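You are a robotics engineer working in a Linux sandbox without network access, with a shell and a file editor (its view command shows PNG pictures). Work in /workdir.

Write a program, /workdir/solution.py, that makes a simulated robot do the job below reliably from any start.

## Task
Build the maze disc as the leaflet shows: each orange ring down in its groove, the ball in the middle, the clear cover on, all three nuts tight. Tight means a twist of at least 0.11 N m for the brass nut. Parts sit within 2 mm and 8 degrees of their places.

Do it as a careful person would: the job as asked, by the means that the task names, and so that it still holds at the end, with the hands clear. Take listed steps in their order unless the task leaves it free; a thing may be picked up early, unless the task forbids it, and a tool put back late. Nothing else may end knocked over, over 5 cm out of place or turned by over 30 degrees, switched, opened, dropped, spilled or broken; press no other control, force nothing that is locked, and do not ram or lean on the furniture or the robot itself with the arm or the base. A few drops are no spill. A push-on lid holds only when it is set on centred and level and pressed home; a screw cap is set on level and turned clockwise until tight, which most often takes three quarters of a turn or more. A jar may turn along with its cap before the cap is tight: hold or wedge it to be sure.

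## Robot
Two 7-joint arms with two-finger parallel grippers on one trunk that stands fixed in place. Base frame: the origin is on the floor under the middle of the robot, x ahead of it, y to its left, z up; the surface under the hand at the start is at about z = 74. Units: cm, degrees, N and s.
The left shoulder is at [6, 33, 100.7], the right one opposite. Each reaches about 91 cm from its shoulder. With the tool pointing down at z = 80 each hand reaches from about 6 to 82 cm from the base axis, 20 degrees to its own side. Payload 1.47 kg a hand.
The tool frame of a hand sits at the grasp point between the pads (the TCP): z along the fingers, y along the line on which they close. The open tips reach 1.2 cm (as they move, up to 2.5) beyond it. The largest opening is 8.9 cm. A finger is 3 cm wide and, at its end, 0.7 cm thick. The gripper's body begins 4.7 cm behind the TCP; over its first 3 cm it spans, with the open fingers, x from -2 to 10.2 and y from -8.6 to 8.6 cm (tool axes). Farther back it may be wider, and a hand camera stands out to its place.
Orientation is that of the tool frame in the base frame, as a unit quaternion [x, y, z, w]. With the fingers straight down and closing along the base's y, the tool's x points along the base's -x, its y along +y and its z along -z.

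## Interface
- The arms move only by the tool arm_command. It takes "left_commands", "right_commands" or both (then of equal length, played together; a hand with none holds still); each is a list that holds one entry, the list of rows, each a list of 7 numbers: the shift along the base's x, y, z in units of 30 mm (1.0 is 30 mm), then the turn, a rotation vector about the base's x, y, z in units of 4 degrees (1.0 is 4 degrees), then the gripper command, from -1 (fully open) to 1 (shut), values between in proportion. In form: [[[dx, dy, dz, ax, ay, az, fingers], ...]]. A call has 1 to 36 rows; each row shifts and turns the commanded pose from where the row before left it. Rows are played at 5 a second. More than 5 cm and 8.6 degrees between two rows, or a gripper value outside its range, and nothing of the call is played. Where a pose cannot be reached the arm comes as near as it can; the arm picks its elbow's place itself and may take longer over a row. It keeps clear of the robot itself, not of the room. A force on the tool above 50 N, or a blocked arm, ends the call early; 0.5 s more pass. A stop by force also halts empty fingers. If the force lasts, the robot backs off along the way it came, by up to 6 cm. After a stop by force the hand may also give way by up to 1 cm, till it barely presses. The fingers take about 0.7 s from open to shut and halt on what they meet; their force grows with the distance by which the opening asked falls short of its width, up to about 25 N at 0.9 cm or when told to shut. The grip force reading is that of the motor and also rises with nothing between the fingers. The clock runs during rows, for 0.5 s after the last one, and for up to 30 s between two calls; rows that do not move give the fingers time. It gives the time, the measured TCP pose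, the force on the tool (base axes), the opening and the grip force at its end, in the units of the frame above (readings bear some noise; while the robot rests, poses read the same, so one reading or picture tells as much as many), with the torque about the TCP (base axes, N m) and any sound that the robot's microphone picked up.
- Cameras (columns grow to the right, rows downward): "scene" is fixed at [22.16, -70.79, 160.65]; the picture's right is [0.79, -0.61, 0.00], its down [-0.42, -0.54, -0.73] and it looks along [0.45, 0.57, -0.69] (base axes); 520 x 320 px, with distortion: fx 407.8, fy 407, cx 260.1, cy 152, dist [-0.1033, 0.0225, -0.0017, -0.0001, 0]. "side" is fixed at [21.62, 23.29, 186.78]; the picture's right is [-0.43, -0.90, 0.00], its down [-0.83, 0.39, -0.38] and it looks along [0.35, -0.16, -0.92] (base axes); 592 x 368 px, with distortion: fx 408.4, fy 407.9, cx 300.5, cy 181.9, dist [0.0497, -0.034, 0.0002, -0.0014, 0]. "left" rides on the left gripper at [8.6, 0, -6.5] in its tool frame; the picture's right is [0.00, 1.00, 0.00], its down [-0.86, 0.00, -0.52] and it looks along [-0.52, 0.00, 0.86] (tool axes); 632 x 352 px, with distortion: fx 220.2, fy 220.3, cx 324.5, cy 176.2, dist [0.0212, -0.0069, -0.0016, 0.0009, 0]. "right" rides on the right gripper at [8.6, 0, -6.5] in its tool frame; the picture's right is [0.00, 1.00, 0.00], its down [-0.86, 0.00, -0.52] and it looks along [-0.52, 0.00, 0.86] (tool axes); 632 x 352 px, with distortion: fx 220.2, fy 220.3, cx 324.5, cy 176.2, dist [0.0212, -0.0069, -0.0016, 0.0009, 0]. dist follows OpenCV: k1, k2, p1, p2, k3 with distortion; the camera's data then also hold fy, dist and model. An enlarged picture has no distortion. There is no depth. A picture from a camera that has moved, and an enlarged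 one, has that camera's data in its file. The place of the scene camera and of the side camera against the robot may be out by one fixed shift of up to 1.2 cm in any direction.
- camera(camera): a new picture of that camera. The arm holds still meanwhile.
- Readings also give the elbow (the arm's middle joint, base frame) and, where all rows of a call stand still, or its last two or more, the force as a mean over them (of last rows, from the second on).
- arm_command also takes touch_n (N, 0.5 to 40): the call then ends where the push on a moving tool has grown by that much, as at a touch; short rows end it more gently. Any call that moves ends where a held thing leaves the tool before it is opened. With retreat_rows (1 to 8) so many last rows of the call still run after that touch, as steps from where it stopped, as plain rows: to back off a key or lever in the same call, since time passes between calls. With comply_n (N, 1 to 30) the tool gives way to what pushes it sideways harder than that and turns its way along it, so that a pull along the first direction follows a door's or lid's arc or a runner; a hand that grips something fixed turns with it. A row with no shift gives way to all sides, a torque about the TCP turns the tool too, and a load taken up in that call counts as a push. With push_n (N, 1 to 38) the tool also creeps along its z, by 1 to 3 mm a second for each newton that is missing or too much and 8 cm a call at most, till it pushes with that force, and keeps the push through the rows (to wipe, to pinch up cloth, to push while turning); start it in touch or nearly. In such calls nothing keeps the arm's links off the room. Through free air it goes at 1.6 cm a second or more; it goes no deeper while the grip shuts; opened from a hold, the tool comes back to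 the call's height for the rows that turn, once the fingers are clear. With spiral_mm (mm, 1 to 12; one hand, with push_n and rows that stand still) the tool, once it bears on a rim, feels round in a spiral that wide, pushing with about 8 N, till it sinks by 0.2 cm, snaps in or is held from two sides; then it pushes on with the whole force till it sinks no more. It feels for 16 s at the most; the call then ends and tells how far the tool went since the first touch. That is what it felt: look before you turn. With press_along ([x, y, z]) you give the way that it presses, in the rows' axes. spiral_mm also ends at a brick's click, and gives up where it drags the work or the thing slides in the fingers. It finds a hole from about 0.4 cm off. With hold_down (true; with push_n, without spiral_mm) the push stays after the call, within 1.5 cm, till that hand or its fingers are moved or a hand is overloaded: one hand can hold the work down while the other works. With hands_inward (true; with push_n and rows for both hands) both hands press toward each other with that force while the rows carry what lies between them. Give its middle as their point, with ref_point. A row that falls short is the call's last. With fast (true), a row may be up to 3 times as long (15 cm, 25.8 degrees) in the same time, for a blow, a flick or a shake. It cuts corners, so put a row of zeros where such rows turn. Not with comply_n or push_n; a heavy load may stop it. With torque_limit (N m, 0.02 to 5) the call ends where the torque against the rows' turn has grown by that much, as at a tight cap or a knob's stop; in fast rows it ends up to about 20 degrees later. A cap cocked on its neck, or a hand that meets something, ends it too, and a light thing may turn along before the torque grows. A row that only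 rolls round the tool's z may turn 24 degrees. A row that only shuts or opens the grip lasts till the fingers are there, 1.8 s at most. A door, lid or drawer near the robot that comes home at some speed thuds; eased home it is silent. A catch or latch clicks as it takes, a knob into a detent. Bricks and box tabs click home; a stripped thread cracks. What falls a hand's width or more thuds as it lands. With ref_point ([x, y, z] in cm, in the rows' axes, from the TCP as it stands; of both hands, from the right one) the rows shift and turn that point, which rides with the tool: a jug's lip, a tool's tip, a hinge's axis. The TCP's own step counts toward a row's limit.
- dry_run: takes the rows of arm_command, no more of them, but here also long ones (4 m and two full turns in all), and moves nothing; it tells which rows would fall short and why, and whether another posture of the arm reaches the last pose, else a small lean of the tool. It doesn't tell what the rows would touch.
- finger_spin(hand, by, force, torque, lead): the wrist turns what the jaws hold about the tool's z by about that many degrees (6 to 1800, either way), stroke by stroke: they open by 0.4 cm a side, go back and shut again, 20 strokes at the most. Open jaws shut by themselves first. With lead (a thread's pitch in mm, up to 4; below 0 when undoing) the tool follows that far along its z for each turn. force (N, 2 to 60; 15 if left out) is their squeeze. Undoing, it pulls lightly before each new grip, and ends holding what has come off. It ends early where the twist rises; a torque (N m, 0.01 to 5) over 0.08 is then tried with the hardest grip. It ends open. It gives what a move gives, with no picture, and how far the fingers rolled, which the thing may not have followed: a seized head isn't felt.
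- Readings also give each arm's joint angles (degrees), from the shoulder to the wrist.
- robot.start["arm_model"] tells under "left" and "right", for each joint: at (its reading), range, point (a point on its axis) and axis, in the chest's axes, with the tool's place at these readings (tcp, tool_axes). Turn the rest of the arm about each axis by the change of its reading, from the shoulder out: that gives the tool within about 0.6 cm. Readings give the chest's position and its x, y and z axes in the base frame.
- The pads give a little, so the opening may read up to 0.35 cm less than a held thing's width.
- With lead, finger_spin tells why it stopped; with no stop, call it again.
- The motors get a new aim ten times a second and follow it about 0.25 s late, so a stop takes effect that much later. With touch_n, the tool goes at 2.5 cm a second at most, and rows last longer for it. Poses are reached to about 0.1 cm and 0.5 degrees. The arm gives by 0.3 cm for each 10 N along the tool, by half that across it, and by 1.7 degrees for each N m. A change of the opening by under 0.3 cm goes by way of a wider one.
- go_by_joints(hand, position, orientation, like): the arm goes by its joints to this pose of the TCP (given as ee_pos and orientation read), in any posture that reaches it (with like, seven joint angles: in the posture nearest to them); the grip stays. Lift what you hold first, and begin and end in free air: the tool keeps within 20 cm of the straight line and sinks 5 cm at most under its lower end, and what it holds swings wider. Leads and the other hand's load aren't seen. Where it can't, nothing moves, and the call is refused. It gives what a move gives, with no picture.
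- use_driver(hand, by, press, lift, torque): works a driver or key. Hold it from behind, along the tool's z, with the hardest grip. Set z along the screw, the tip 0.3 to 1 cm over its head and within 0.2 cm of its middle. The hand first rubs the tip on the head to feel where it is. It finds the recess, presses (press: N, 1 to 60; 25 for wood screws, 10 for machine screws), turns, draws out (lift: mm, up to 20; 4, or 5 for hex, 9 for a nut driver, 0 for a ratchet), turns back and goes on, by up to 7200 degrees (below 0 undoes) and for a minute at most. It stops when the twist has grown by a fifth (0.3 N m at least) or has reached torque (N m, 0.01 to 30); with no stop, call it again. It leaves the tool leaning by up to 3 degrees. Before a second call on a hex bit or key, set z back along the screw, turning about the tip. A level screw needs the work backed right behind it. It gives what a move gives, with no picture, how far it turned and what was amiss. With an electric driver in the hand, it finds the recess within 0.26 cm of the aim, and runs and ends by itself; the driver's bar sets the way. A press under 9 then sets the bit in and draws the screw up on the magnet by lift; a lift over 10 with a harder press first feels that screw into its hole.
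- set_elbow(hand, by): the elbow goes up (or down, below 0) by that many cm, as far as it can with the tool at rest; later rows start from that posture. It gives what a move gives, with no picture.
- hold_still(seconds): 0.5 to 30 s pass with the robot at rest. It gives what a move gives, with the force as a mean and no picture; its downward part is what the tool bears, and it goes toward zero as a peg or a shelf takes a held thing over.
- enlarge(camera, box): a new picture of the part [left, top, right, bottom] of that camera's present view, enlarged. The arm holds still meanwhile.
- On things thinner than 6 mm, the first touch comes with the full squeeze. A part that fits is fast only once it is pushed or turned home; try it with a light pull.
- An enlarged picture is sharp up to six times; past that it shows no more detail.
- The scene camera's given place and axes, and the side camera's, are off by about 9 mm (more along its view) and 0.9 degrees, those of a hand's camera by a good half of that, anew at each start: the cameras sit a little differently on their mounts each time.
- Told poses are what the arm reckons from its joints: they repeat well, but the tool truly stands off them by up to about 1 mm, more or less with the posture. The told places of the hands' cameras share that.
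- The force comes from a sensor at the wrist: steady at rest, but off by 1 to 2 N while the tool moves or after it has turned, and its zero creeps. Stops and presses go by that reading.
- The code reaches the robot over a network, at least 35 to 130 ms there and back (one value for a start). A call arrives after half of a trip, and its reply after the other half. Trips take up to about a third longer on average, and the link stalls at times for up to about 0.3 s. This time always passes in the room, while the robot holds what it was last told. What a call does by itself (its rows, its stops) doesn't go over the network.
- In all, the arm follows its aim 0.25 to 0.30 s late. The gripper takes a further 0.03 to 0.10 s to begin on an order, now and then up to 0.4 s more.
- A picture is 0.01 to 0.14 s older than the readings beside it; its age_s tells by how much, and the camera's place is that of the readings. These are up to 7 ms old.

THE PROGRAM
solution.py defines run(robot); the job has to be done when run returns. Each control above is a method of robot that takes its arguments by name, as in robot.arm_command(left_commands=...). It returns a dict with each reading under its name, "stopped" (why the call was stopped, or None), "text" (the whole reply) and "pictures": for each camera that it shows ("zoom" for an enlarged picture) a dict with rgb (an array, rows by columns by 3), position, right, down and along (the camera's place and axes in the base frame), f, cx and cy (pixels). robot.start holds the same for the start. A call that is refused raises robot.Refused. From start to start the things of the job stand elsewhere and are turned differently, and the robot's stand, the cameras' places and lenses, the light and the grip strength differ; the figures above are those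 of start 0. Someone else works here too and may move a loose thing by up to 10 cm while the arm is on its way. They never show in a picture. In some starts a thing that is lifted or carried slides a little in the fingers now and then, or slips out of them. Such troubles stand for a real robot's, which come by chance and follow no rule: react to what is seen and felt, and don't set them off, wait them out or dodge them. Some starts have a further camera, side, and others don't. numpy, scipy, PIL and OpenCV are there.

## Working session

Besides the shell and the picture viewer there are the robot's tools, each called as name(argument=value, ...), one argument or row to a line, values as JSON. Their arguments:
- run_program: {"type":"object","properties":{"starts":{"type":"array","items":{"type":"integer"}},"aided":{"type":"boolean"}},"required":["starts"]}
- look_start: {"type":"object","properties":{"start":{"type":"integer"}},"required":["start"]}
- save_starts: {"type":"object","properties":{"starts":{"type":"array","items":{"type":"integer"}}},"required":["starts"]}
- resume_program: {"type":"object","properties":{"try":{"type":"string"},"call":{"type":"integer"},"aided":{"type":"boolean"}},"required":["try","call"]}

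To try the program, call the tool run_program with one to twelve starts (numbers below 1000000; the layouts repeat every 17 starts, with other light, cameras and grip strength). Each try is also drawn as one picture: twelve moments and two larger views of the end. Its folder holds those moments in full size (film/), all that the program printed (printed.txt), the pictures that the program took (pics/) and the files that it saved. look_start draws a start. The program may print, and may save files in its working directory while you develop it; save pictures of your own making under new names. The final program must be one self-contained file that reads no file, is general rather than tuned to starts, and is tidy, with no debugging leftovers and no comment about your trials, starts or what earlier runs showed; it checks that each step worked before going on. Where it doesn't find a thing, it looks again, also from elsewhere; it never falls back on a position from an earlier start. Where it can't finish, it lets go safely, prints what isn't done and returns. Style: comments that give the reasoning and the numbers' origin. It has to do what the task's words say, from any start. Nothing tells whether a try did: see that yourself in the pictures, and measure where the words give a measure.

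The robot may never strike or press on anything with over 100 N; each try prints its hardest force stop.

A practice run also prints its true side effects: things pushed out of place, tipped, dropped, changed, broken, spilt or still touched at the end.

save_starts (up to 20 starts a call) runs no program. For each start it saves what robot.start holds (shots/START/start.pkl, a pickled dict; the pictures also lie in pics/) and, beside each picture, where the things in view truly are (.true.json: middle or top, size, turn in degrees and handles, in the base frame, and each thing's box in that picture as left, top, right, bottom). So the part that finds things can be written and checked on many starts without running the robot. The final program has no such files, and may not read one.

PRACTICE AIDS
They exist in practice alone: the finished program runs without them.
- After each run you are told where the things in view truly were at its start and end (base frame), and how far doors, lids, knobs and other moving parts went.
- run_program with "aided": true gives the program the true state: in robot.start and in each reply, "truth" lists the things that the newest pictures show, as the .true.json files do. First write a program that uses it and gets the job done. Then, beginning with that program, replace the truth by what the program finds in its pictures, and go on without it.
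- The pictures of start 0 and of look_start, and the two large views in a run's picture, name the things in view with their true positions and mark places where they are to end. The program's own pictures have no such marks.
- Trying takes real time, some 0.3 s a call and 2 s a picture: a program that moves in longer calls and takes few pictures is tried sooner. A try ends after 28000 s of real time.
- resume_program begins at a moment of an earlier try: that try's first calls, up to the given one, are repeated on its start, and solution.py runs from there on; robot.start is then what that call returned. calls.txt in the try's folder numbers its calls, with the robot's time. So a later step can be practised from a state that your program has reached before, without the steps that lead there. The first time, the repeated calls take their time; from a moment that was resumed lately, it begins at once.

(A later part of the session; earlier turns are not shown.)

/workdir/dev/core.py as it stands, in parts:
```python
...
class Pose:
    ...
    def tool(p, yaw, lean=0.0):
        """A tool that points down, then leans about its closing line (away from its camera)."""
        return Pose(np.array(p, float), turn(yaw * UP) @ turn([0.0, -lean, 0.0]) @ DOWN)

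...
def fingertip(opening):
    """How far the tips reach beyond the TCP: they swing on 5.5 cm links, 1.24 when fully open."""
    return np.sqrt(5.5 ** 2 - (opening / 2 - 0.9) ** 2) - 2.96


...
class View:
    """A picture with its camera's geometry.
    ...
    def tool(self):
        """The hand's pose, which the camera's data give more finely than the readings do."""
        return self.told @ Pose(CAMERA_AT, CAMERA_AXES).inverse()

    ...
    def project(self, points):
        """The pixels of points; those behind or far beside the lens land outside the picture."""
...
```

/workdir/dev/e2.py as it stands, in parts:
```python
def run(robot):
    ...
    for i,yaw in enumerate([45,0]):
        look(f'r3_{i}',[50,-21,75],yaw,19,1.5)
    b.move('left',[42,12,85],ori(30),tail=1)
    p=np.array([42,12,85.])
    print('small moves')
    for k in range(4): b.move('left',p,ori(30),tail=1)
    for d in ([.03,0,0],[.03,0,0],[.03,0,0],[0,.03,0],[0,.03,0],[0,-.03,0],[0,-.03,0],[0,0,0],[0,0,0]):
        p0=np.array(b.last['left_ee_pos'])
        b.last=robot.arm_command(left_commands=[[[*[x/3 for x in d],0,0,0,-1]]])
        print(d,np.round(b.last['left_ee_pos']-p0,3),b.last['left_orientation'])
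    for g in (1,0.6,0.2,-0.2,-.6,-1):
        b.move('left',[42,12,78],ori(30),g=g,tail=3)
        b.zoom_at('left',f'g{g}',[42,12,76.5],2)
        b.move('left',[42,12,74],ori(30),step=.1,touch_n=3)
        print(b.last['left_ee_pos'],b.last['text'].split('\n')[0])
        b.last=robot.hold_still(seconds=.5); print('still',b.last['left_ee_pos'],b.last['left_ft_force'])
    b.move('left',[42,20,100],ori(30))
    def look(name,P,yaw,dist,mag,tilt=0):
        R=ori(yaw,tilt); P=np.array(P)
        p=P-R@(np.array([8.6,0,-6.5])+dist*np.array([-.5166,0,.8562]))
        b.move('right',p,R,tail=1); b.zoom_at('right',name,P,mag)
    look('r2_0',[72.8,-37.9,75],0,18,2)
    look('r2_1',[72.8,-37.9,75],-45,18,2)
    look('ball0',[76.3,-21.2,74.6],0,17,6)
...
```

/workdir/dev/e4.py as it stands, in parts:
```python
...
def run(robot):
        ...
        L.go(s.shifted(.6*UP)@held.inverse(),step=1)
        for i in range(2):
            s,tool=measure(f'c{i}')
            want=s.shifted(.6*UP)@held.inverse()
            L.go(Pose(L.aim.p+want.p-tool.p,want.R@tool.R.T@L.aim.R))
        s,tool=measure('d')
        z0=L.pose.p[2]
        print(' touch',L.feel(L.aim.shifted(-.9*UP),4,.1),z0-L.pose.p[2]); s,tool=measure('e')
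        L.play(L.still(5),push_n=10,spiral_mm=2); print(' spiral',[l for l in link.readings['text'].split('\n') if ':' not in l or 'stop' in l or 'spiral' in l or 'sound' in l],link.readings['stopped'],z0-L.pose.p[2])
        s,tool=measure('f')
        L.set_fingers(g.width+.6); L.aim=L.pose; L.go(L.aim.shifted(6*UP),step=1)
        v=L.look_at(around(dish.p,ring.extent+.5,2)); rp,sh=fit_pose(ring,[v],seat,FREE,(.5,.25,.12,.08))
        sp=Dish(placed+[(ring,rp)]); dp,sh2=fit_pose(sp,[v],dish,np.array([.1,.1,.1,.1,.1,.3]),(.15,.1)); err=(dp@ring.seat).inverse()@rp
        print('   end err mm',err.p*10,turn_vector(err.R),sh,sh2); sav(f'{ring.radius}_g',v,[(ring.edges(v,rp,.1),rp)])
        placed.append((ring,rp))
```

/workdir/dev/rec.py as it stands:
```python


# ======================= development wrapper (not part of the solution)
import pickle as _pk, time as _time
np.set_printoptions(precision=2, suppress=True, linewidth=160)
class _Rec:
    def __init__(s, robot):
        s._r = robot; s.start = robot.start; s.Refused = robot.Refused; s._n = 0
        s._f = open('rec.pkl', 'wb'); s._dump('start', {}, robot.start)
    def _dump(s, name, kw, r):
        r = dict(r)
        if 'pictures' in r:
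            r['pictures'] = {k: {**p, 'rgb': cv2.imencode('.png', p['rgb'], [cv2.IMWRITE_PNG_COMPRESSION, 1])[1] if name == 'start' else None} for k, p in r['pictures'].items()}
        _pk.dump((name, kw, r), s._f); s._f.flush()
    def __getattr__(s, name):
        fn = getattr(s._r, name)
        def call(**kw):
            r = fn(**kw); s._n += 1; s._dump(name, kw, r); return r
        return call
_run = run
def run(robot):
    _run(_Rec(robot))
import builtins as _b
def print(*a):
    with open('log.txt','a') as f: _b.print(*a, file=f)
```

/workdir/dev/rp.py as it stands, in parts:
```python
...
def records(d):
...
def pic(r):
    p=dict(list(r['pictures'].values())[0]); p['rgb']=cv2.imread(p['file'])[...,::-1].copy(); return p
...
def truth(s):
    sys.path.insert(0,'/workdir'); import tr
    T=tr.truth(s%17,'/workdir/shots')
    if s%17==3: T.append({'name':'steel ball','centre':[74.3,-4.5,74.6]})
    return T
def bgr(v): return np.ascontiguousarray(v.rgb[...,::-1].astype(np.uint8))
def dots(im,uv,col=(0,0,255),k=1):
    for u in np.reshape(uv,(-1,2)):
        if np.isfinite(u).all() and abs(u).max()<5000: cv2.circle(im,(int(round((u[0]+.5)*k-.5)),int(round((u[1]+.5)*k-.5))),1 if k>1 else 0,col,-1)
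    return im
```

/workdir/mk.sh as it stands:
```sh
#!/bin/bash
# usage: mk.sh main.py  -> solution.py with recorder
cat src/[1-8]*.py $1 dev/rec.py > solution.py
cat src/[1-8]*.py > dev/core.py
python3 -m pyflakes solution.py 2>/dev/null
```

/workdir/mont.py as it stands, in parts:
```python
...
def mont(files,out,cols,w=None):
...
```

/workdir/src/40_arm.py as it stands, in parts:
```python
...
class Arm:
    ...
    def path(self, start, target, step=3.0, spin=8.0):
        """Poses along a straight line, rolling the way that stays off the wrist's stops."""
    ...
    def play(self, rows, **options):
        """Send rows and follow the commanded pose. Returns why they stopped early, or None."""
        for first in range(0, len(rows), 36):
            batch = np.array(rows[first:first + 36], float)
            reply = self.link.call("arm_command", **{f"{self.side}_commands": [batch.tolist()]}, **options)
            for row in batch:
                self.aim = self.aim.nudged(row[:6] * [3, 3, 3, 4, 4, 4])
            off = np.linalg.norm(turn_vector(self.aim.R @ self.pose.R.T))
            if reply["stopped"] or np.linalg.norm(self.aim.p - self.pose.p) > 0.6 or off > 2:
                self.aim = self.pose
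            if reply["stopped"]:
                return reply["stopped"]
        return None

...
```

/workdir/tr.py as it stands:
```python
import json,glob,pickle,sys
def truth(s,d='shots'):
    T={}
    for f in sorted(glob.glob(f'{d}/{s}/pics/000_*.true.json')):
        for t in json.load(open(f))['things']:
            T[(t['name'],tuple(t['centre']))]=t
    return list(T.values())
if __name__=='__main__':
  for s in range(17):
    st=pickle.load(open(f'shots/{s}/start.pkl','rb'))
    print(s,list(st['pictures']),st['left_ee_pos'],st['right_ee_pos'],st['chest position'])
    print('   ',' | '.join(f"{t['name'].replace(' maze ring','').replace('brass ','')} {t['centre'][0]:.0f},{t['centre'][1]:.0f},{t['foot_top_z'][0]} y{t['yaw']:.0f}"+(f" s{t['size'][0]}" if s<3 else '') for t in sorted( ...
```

View /tmp/a.png

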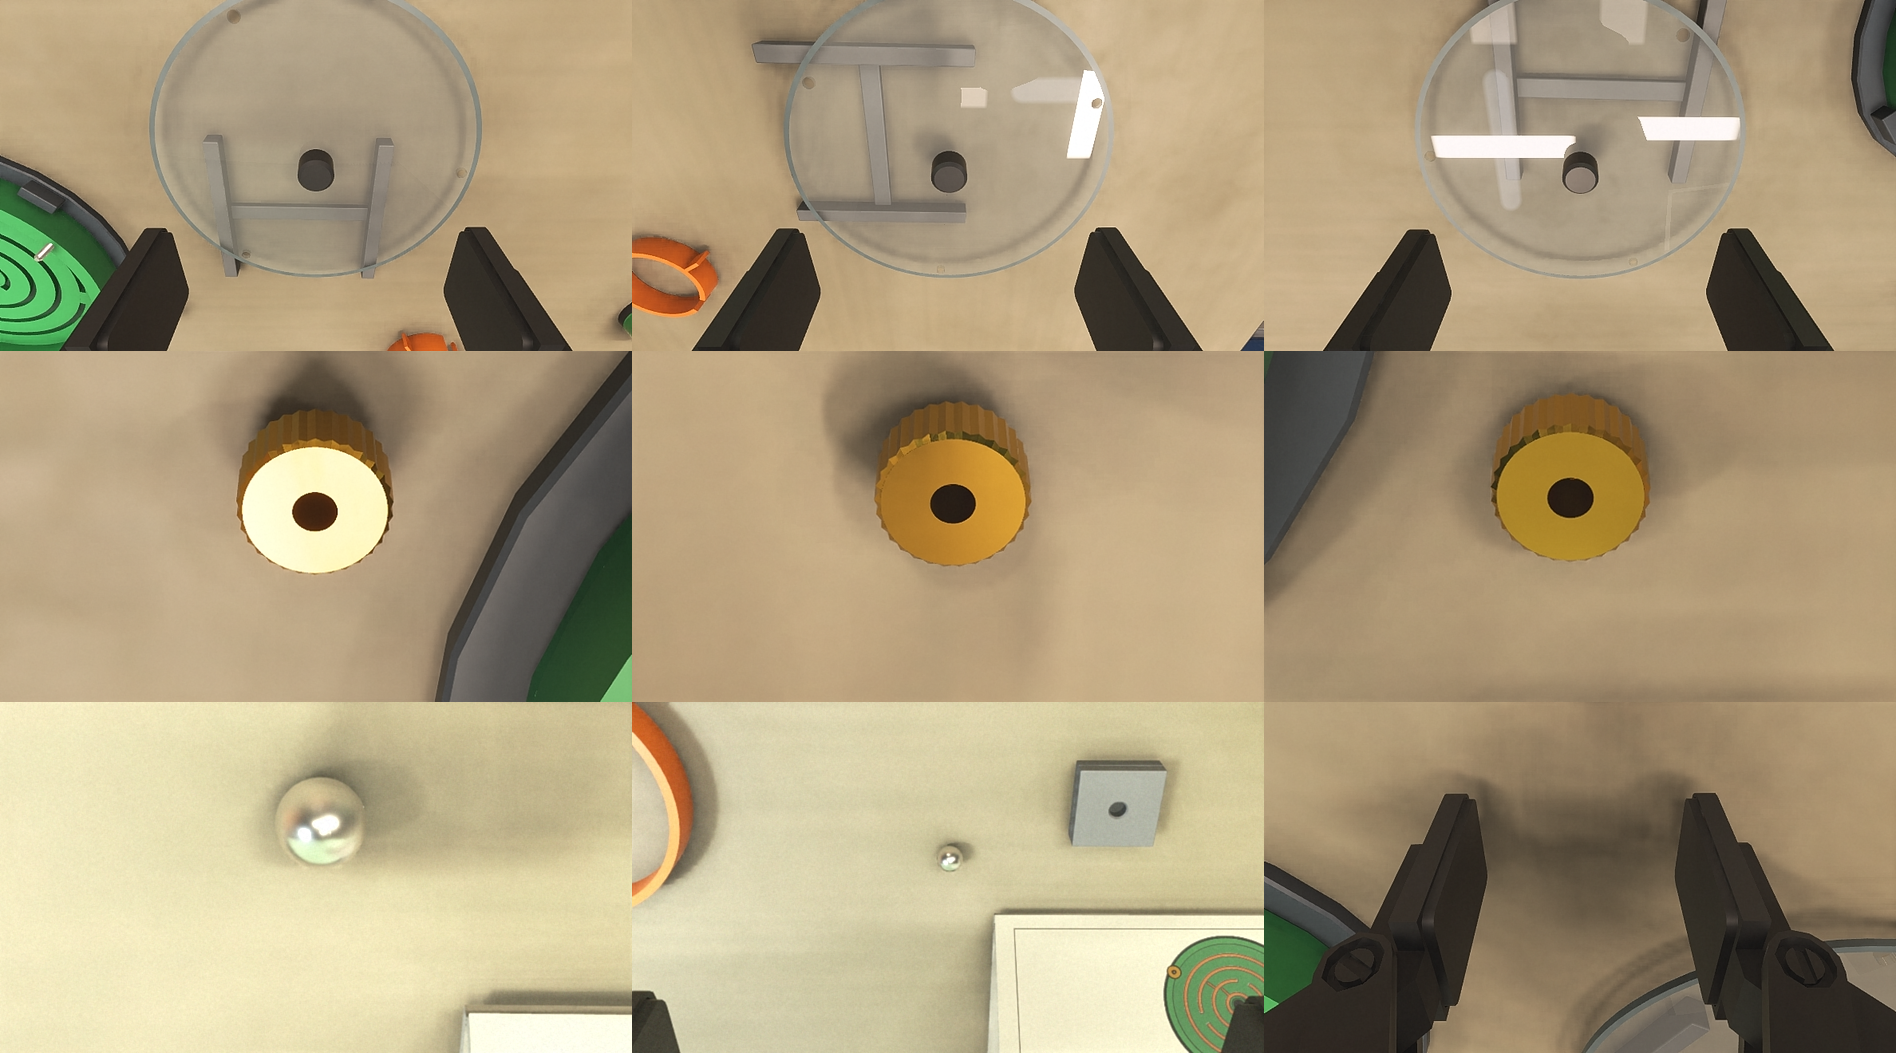

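View /tmp/b.png

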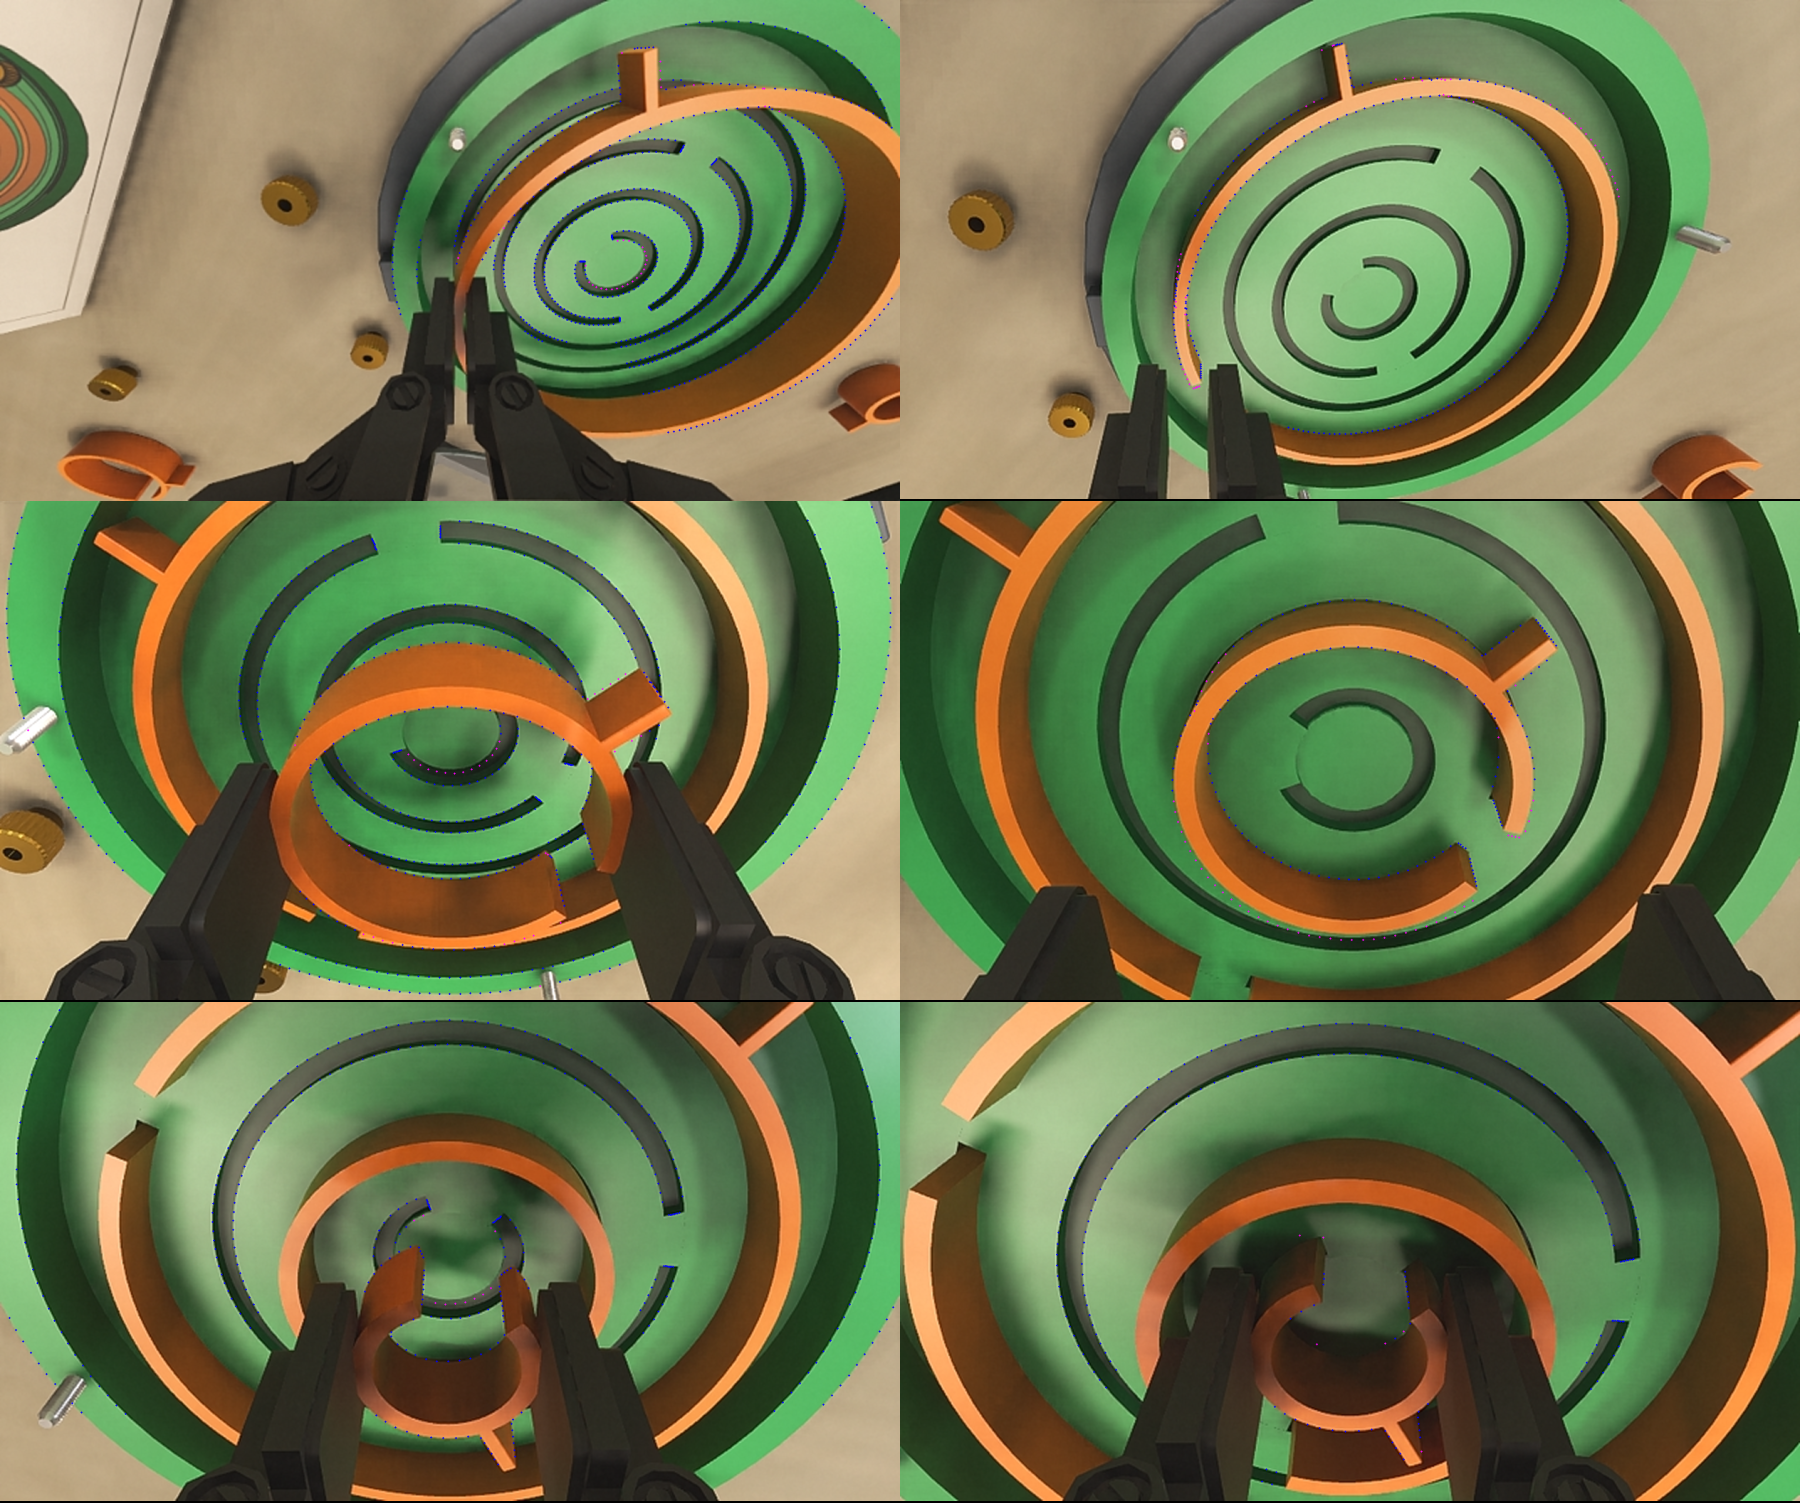

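```bash
cd /workdir; ./mk.sh dev/e4.py; cat > /tmp/q.py <<'E'
import sys; sys.path.insert(0,'/workdir/dev')
from rp import *; import core
R=records('007_start0')
for i,(n,k,r) in enumerate(R[-8:]):
    if n=='arm_command': print(len(R)-8+i,{a:b for a,b in k.items() if 'commands' not in a},k['left_commands'][0][-1][-1],r['left_finger_gap'],r['left_grip_force'],r['left_ft_force'],r['left_ee_pos'])
sp=[r for n,k,r in R if 'spiral_mm' in k]
print(list(sp[1].keys())); print(sp[1]['text'][:900])
for r in sp: print(repr(r['text'][:300]))
tr=[t for t in R[-1][2]['truth']]; print([(t['name'],t['size'],t['foot_top_z']) for t in R[0][2]['truth']])
v=core.View(pic(R[-1][2]),np.array([0.06,0.65,-0.07,0.1,0.08,0.21]),R[-1][2]['left_finger_gap'])
im=cv2.resize(np.clip((bgr(v)/255.)**.55*255,0,255).astype(np.uint8),None,fx=2.5,fy=2.5,interpolation=cv2.INTER_CUBIC)
op=v.opening; tip=core.fingertip(op)
for s in(-1,1):
  for th,z in((0,0),(.7,0),(.7,.5),(.7,1),(.7,1.5),(1.3,1.5),(0,1.5)):
    dots(im,v.project(v.tool([[1.5,s*(op/2+th),tip-z]])),(0,255,255),2.5)
cv2.imwrite('/tmp/a.png',im)
E
python3 /tmp/q.py; python3 -c "
import tr
for s in (2,4):
  for t in tr.truth(s): print(t['name'],t['centre'],t['size'],t['foot_top_z'])" | grep -E "lamp|tower|holder|rest"
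```

```text
73 {'touch_n': 4} 1.0 3.53 25.5 [-0.7, 0.1, 0.2] [60.37, 2.02, 78.57]
75 {'push_n': 10, 'spiral_mm': 2} 1.0 3.53 24.9 [-2.4, 1.2, 8.8] [60.44, 2.0, 78.35]
77 {} 0.0561797752808989 4.18 0.0 [0.0, -0.2, -0.4] [60.43, 2.02, 78.35]
78 {} 0.0561797752808989 4.18 0.2 [-0.2, 0.0, -0.3] [60.3, 1.93, 83.73]
['stopped', 'text', 'clock', 'left_ee_pos', 'left_orientation', 'left_ft_force', 'left_mean force', 'left_wrist_torque', 'left_finger_gap', 'left_grip_force', 'left_joint angles', 'left_elbow', 'right_ee_pos', 'right_orientation', 'right_ft_force', 'right_mean force', 'right_wrist_torque', 'right_finger_gap', 'right_grip_force', 'right_joint angles', 'right_elbow', "left joints allow a turn about the tool's z of", 'the left tool went since the first touch', 'chest position', 'chest axes', 'truth', 'pictures']
clock: 113.2
left_ee_pos: [60.4, 2.14, 77.62]
left_orientation: [0.772, -0.635, 0.003, 0.008]
left_ft_force: [-1.3, -1.0, 10.9]
left_mean force: [-1.57, -0.2, 7.38]
left_wrist_torque: [0.01, -0.13, 0.01]
left_finger_gap: 7.34
left_grip_force: 25.7
left_joint angles: [62.5, 54.3, -46.3, 85.0, 44.2, 59.7, -73.8]
left_elbow: [21.29, 11.8, 114.9]
right_ee_pos: [29.94, -47.99, 99.98]
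right_orientation: [0.515, 0.857, -0.002, 0.0]
right_ft_force: [0.3, -0.5, -0.8]
right_mean force: [0.5, -0.53, -0.82]
right_wrist_torque: [0.08, 0.05, -0.01]
right_finger_gap: 8.89
right_grip_force: 0.1
right_joint angles: [34.0, -62.0, -44.0, 141.9, -37.9, 91.4, -109.4]
right_elbow: [-11.9, -49.5, 117.8]
left joints allow a turn about the tool's z of: [150.0, -260.0]
the left tool went since the first touch: [-0.15, 0.09, -0.14]
chest position: [-0.01, 0.01, 100.71]
chest axes: [[1.0, 0.0, 0.0003], [0.0, 1.0, 0
'clock: 69.4\nleft_ee_pos: [65.92, 6.63, 78.41]\nleft_orientation: [0.91, -0.415, 0.0, 0.001]\nleft_ft_force: [2.0, 1.1, 7.2]\nleft_mean force: [-0.1, 1.52, 7.26]\nleft_wrist_torque: [-0.09, 0.04, -0.12]\nleft_finger_gap: 0.47\nleft_grip_force: 23.5\nleft_joint angles: [56.8, 63.2, -54.7, 73.7, 51.7, 68.4, -'
'clock: 113.2\nleft_ee_pos: [60.4, 2.14, 77.62]\nleft_orientation: [0.772, -0.635, 0.003, 0.008]\nleft_ft_force: [-1.3, -1.0, 10.9]\nleft_mean force: [-1.57, -0.2, 7.38]\nleft_wrist_torque: [0.01, -0.13, 0.01]\nleft_finger_gap: 7.34\nleft_grip_force: 25.7\nleft_joint angles: [62.5, 54.3, -46.3, 85.0, 44.2, 5'
'clock: 156.0\nleft_ee_pos: [60.44, 2.0, 78.35]\nleft_orientation: [0.991, 0.134, 0.006, -0.003]\nleft_ft_force: [-2.4, 1.2, 8.8]\nleft_mean force: [-1.33, -0.01, 7.76]\nleft_wrist_torque: [0.08, 0.05, -0.02]\nleft_finger_gap: 3.53\nleft_grip_force: 24.9\nleft_joint angles: [68.0, 58.9, -55.5, 84.1, 50.9, 64'
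[('smallest maze ring', [3.9, 4.0, 1.8], [74.0, 75.8]), ('small maze ring', [7.6, 7.4, 1.8], [74.0, 75.8]), ('large maze ring', [11.9, 11.2, 1.8], [74.0, 75.8]), ('largest maze ring', [15.0, 15.1, 1.8], [74.0, 75.8]), ('steel ball', [1.2, 1.2, 1.2], [74.0, 75.2]), ('clear cover', [20.3, 20.3, 1.9], [75.2, 77.1]), ('brass nut', [2.0, 2.0, 1.5], [74.0, 75.5]), ('brass nut', [2.0, 2.0, 1.5], [74.0, 75.5]), ('brass nut', [2.0, 2.0, 1.5], [74.0, 75.5]), ('cover rest', [12.0, 12.0, 1.2], [74.0, 75.2]), ('maze dish', [20.0, 20.0, 3.7], [74.6, 78.3])]
lamp module [56.0, 75.0, 76.1] [5.0, 5.0, 4.2] [74.0, 78.2]
ball holder [73.5, 1.0, 74.6] [3.6, 3.6, 1.2] [74.0, 75.2]
tower pole [55.0, 85.0, 76.9] [2.5, 2.5, 5.9] [74.0, 79.9]
cover rest [55.8, 45.8, 74.6] [12.0, 12.0, 1.2] [74.0, 75.2]
tower pole [55.0, 70.0, 76.9] [2.5, 2.5, 5.9] [74.0, 79.9]
lamp module [56.0, 60.0, 76.1] [5.0, 5.0, 4.2] [74.0, 78.2]
lamp module [67.0, 59.0, 76.1] [5.0, 5.0, 4.2] [74.0, 78.2]
tower lid [67.0, 69.5, 74.8] [5.0, 5.0, 1.6] [74.0, 75.6]
ball holder [73.5, -14.0, 74.6] [3.6, 3.6, 1.2] [74.0, 75.2]Traceback (most recent call last):
  File "/tmp/q.py", line 10, in <module>
    v=core.View(pic(R[-1][2]),np.array([0.06,0.65,-0.07,0.1,0.08,0.21]),R[-1][2]['left_finger_gap'])
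                                                                        ~~~~~~~~^^^^^^^^^^^^^^^^^^^
KeyError: 'left_finger_gap'
```

View /tmp/a.png

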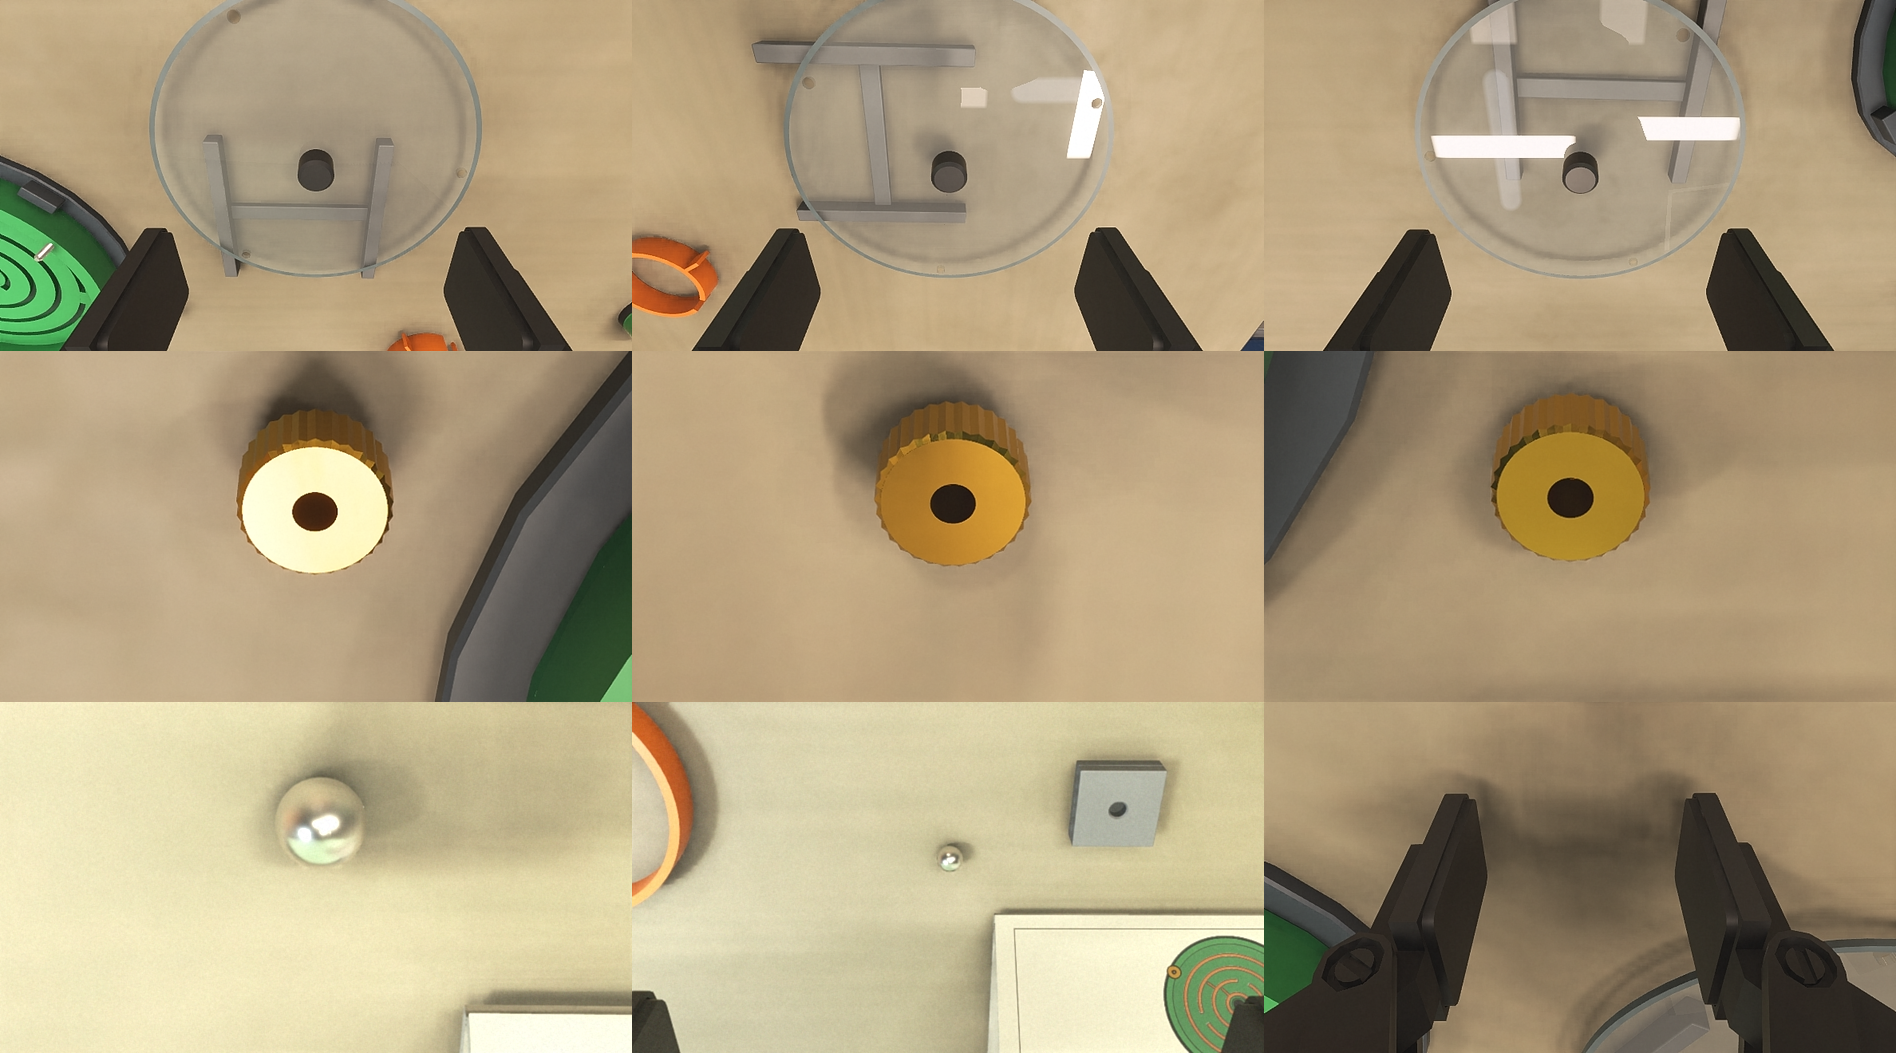

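```bash
cd /workdir; cat > /tmp/q.py <<'E'
import sys; sys.path.insert(0,'/workdir/dev')
from rp import *; import core
R=records('007_start0')
for i,(n,k,r) in enumerate(R):
    if n=='arm_command' and 'left_commands' in k and (i>66 or 26<i<40): print(i,{a:b for a,b in k.items() if 'commands' not in a},np.array(k['left_commands'][0])[:,:3].sum(0)*3,len(k['left_commands'][0]),r['left_finger_gap'],r['left_ft_force'],r['left_ee_pos'],r['stopped'],r['clock'])
ims=[]
for j,op in((-1,4.18),(-4,3.53)):
  v=core.View(pic(R[j][2]),np.array([0.06,0.65,-0.07,0.1,0.08,0.21]),op)
  im=cv2.resize(np.clip((bgr(v)/255.)**.55*255,0,255).astype(np.uint8),None,fx=2,fy=2,interpolation=cv2.INTER_CUBIC)
  tip=core.fingertip(op)
  for s in(-1,1):
    for th,z in((0,0),(.7,0),(.7,.5),(.7,1),(.7,1.5),(1.3,1.5),(0,1.5),(1.3,2.5),(0,2.5)):
      dots(im,v.project(v.tool([[1.5,s*(op/2+th),tip-z]])),(0,255,255),2)
  ims.append(im)
mont(ims,'/tmp/a.png',1)
E
python3 /tmp/q.py
```

```text
27 {} [0.07 0.03 0.07] 2 0.47 [-0.2, 0.2, -0.3] [65.94, 6.65, 79.01] None 48.8
29 {'touch_n': 4} [ 0.   0.  -0.9] 10 0.47 [0.1, 0.1, 0.2] [66.01, 6.69, 78.42] stopped in row 10 (left hand): the force on the tool changed by as much as was asked; the commanded pose now lies on the row's line, as far along as the tool got 51.8
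31 {'push_n': 10, 'spiral_mm': 2} [0. 0. 0.] 5 0.47 [2.0, 1.1, 7.2] [65.92, 6.63, 78.41] None 69.4
33 {} [0. 0. 0.] 3 1.04 [-1.0, -2.0, 0.6] [65.87, 6.58, 78.44] None 71.5
34 {} [0. 0. 6.] 7 1.08 [0.4, 0.3, -0.3] [65.68, 6.67, 83.78] None 73.5
36 {} [ 8.02 32.13 -1.26] 13 8.6 [0.3, 0.1, -0.2] [73.75, 38.81, 82.56] None 77.2
38 {} [ 0.02  0.14 -3.92] 3 8.6 [0.5, 0.3, 0.2] [73.74, 38.9, 78.64] None 78.7
39 {'touch_n': 5} [ 0.  0. -2.] 4 8.6 [0.0, -0.2, -0.2] [73.72, 38.98, 76.64] None 80.1
67 {} [-0.    0.03 -1.8 ] 3 3.53 [-0.2, 0.0, -0.1] [60.46, 2.1, 79.05] None 133.5
69 {} [-0.08 -0.06 -0.02] 2 3.53 [-0.1, 0.0, -0.2] [60.39, 2.05, 79.06] None 134.8
71 {} [-0.02 -0.02 -0.05] 2 3.53 [-0.3, -0.1, -0.2] [60.42, 2.02, 78.93] None 136.0
73 {'touch_n': 4} [ 0.   0.  -0.9] 10 3.53 [-0.7, 0.1, 0.2] [60.37, 2.02, 78.57] stopped in row 8 (left hand): the force on the tool changed by as much as was asked; the commanded pose now lies on the row's line, as far along as the tool got 138.3
75 {'push_n': 10, 'spiral_mm': 2} [0. 0. 0.] 5 3.53 [-2.4, 1.2, 8.8] [60.44, 2.0, 78.35] None 156.0
77 {} [0. 0. 0.] 3 4.18 [0.0, -0.2, -0.4] [60.43, 2.02, 78.35] None 158.1
78 {} [0. 0. 6.] 7 4.18 [-0.2, 0.0, -0.3] [60.3, 1.93, 83.73] None 160.1
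```

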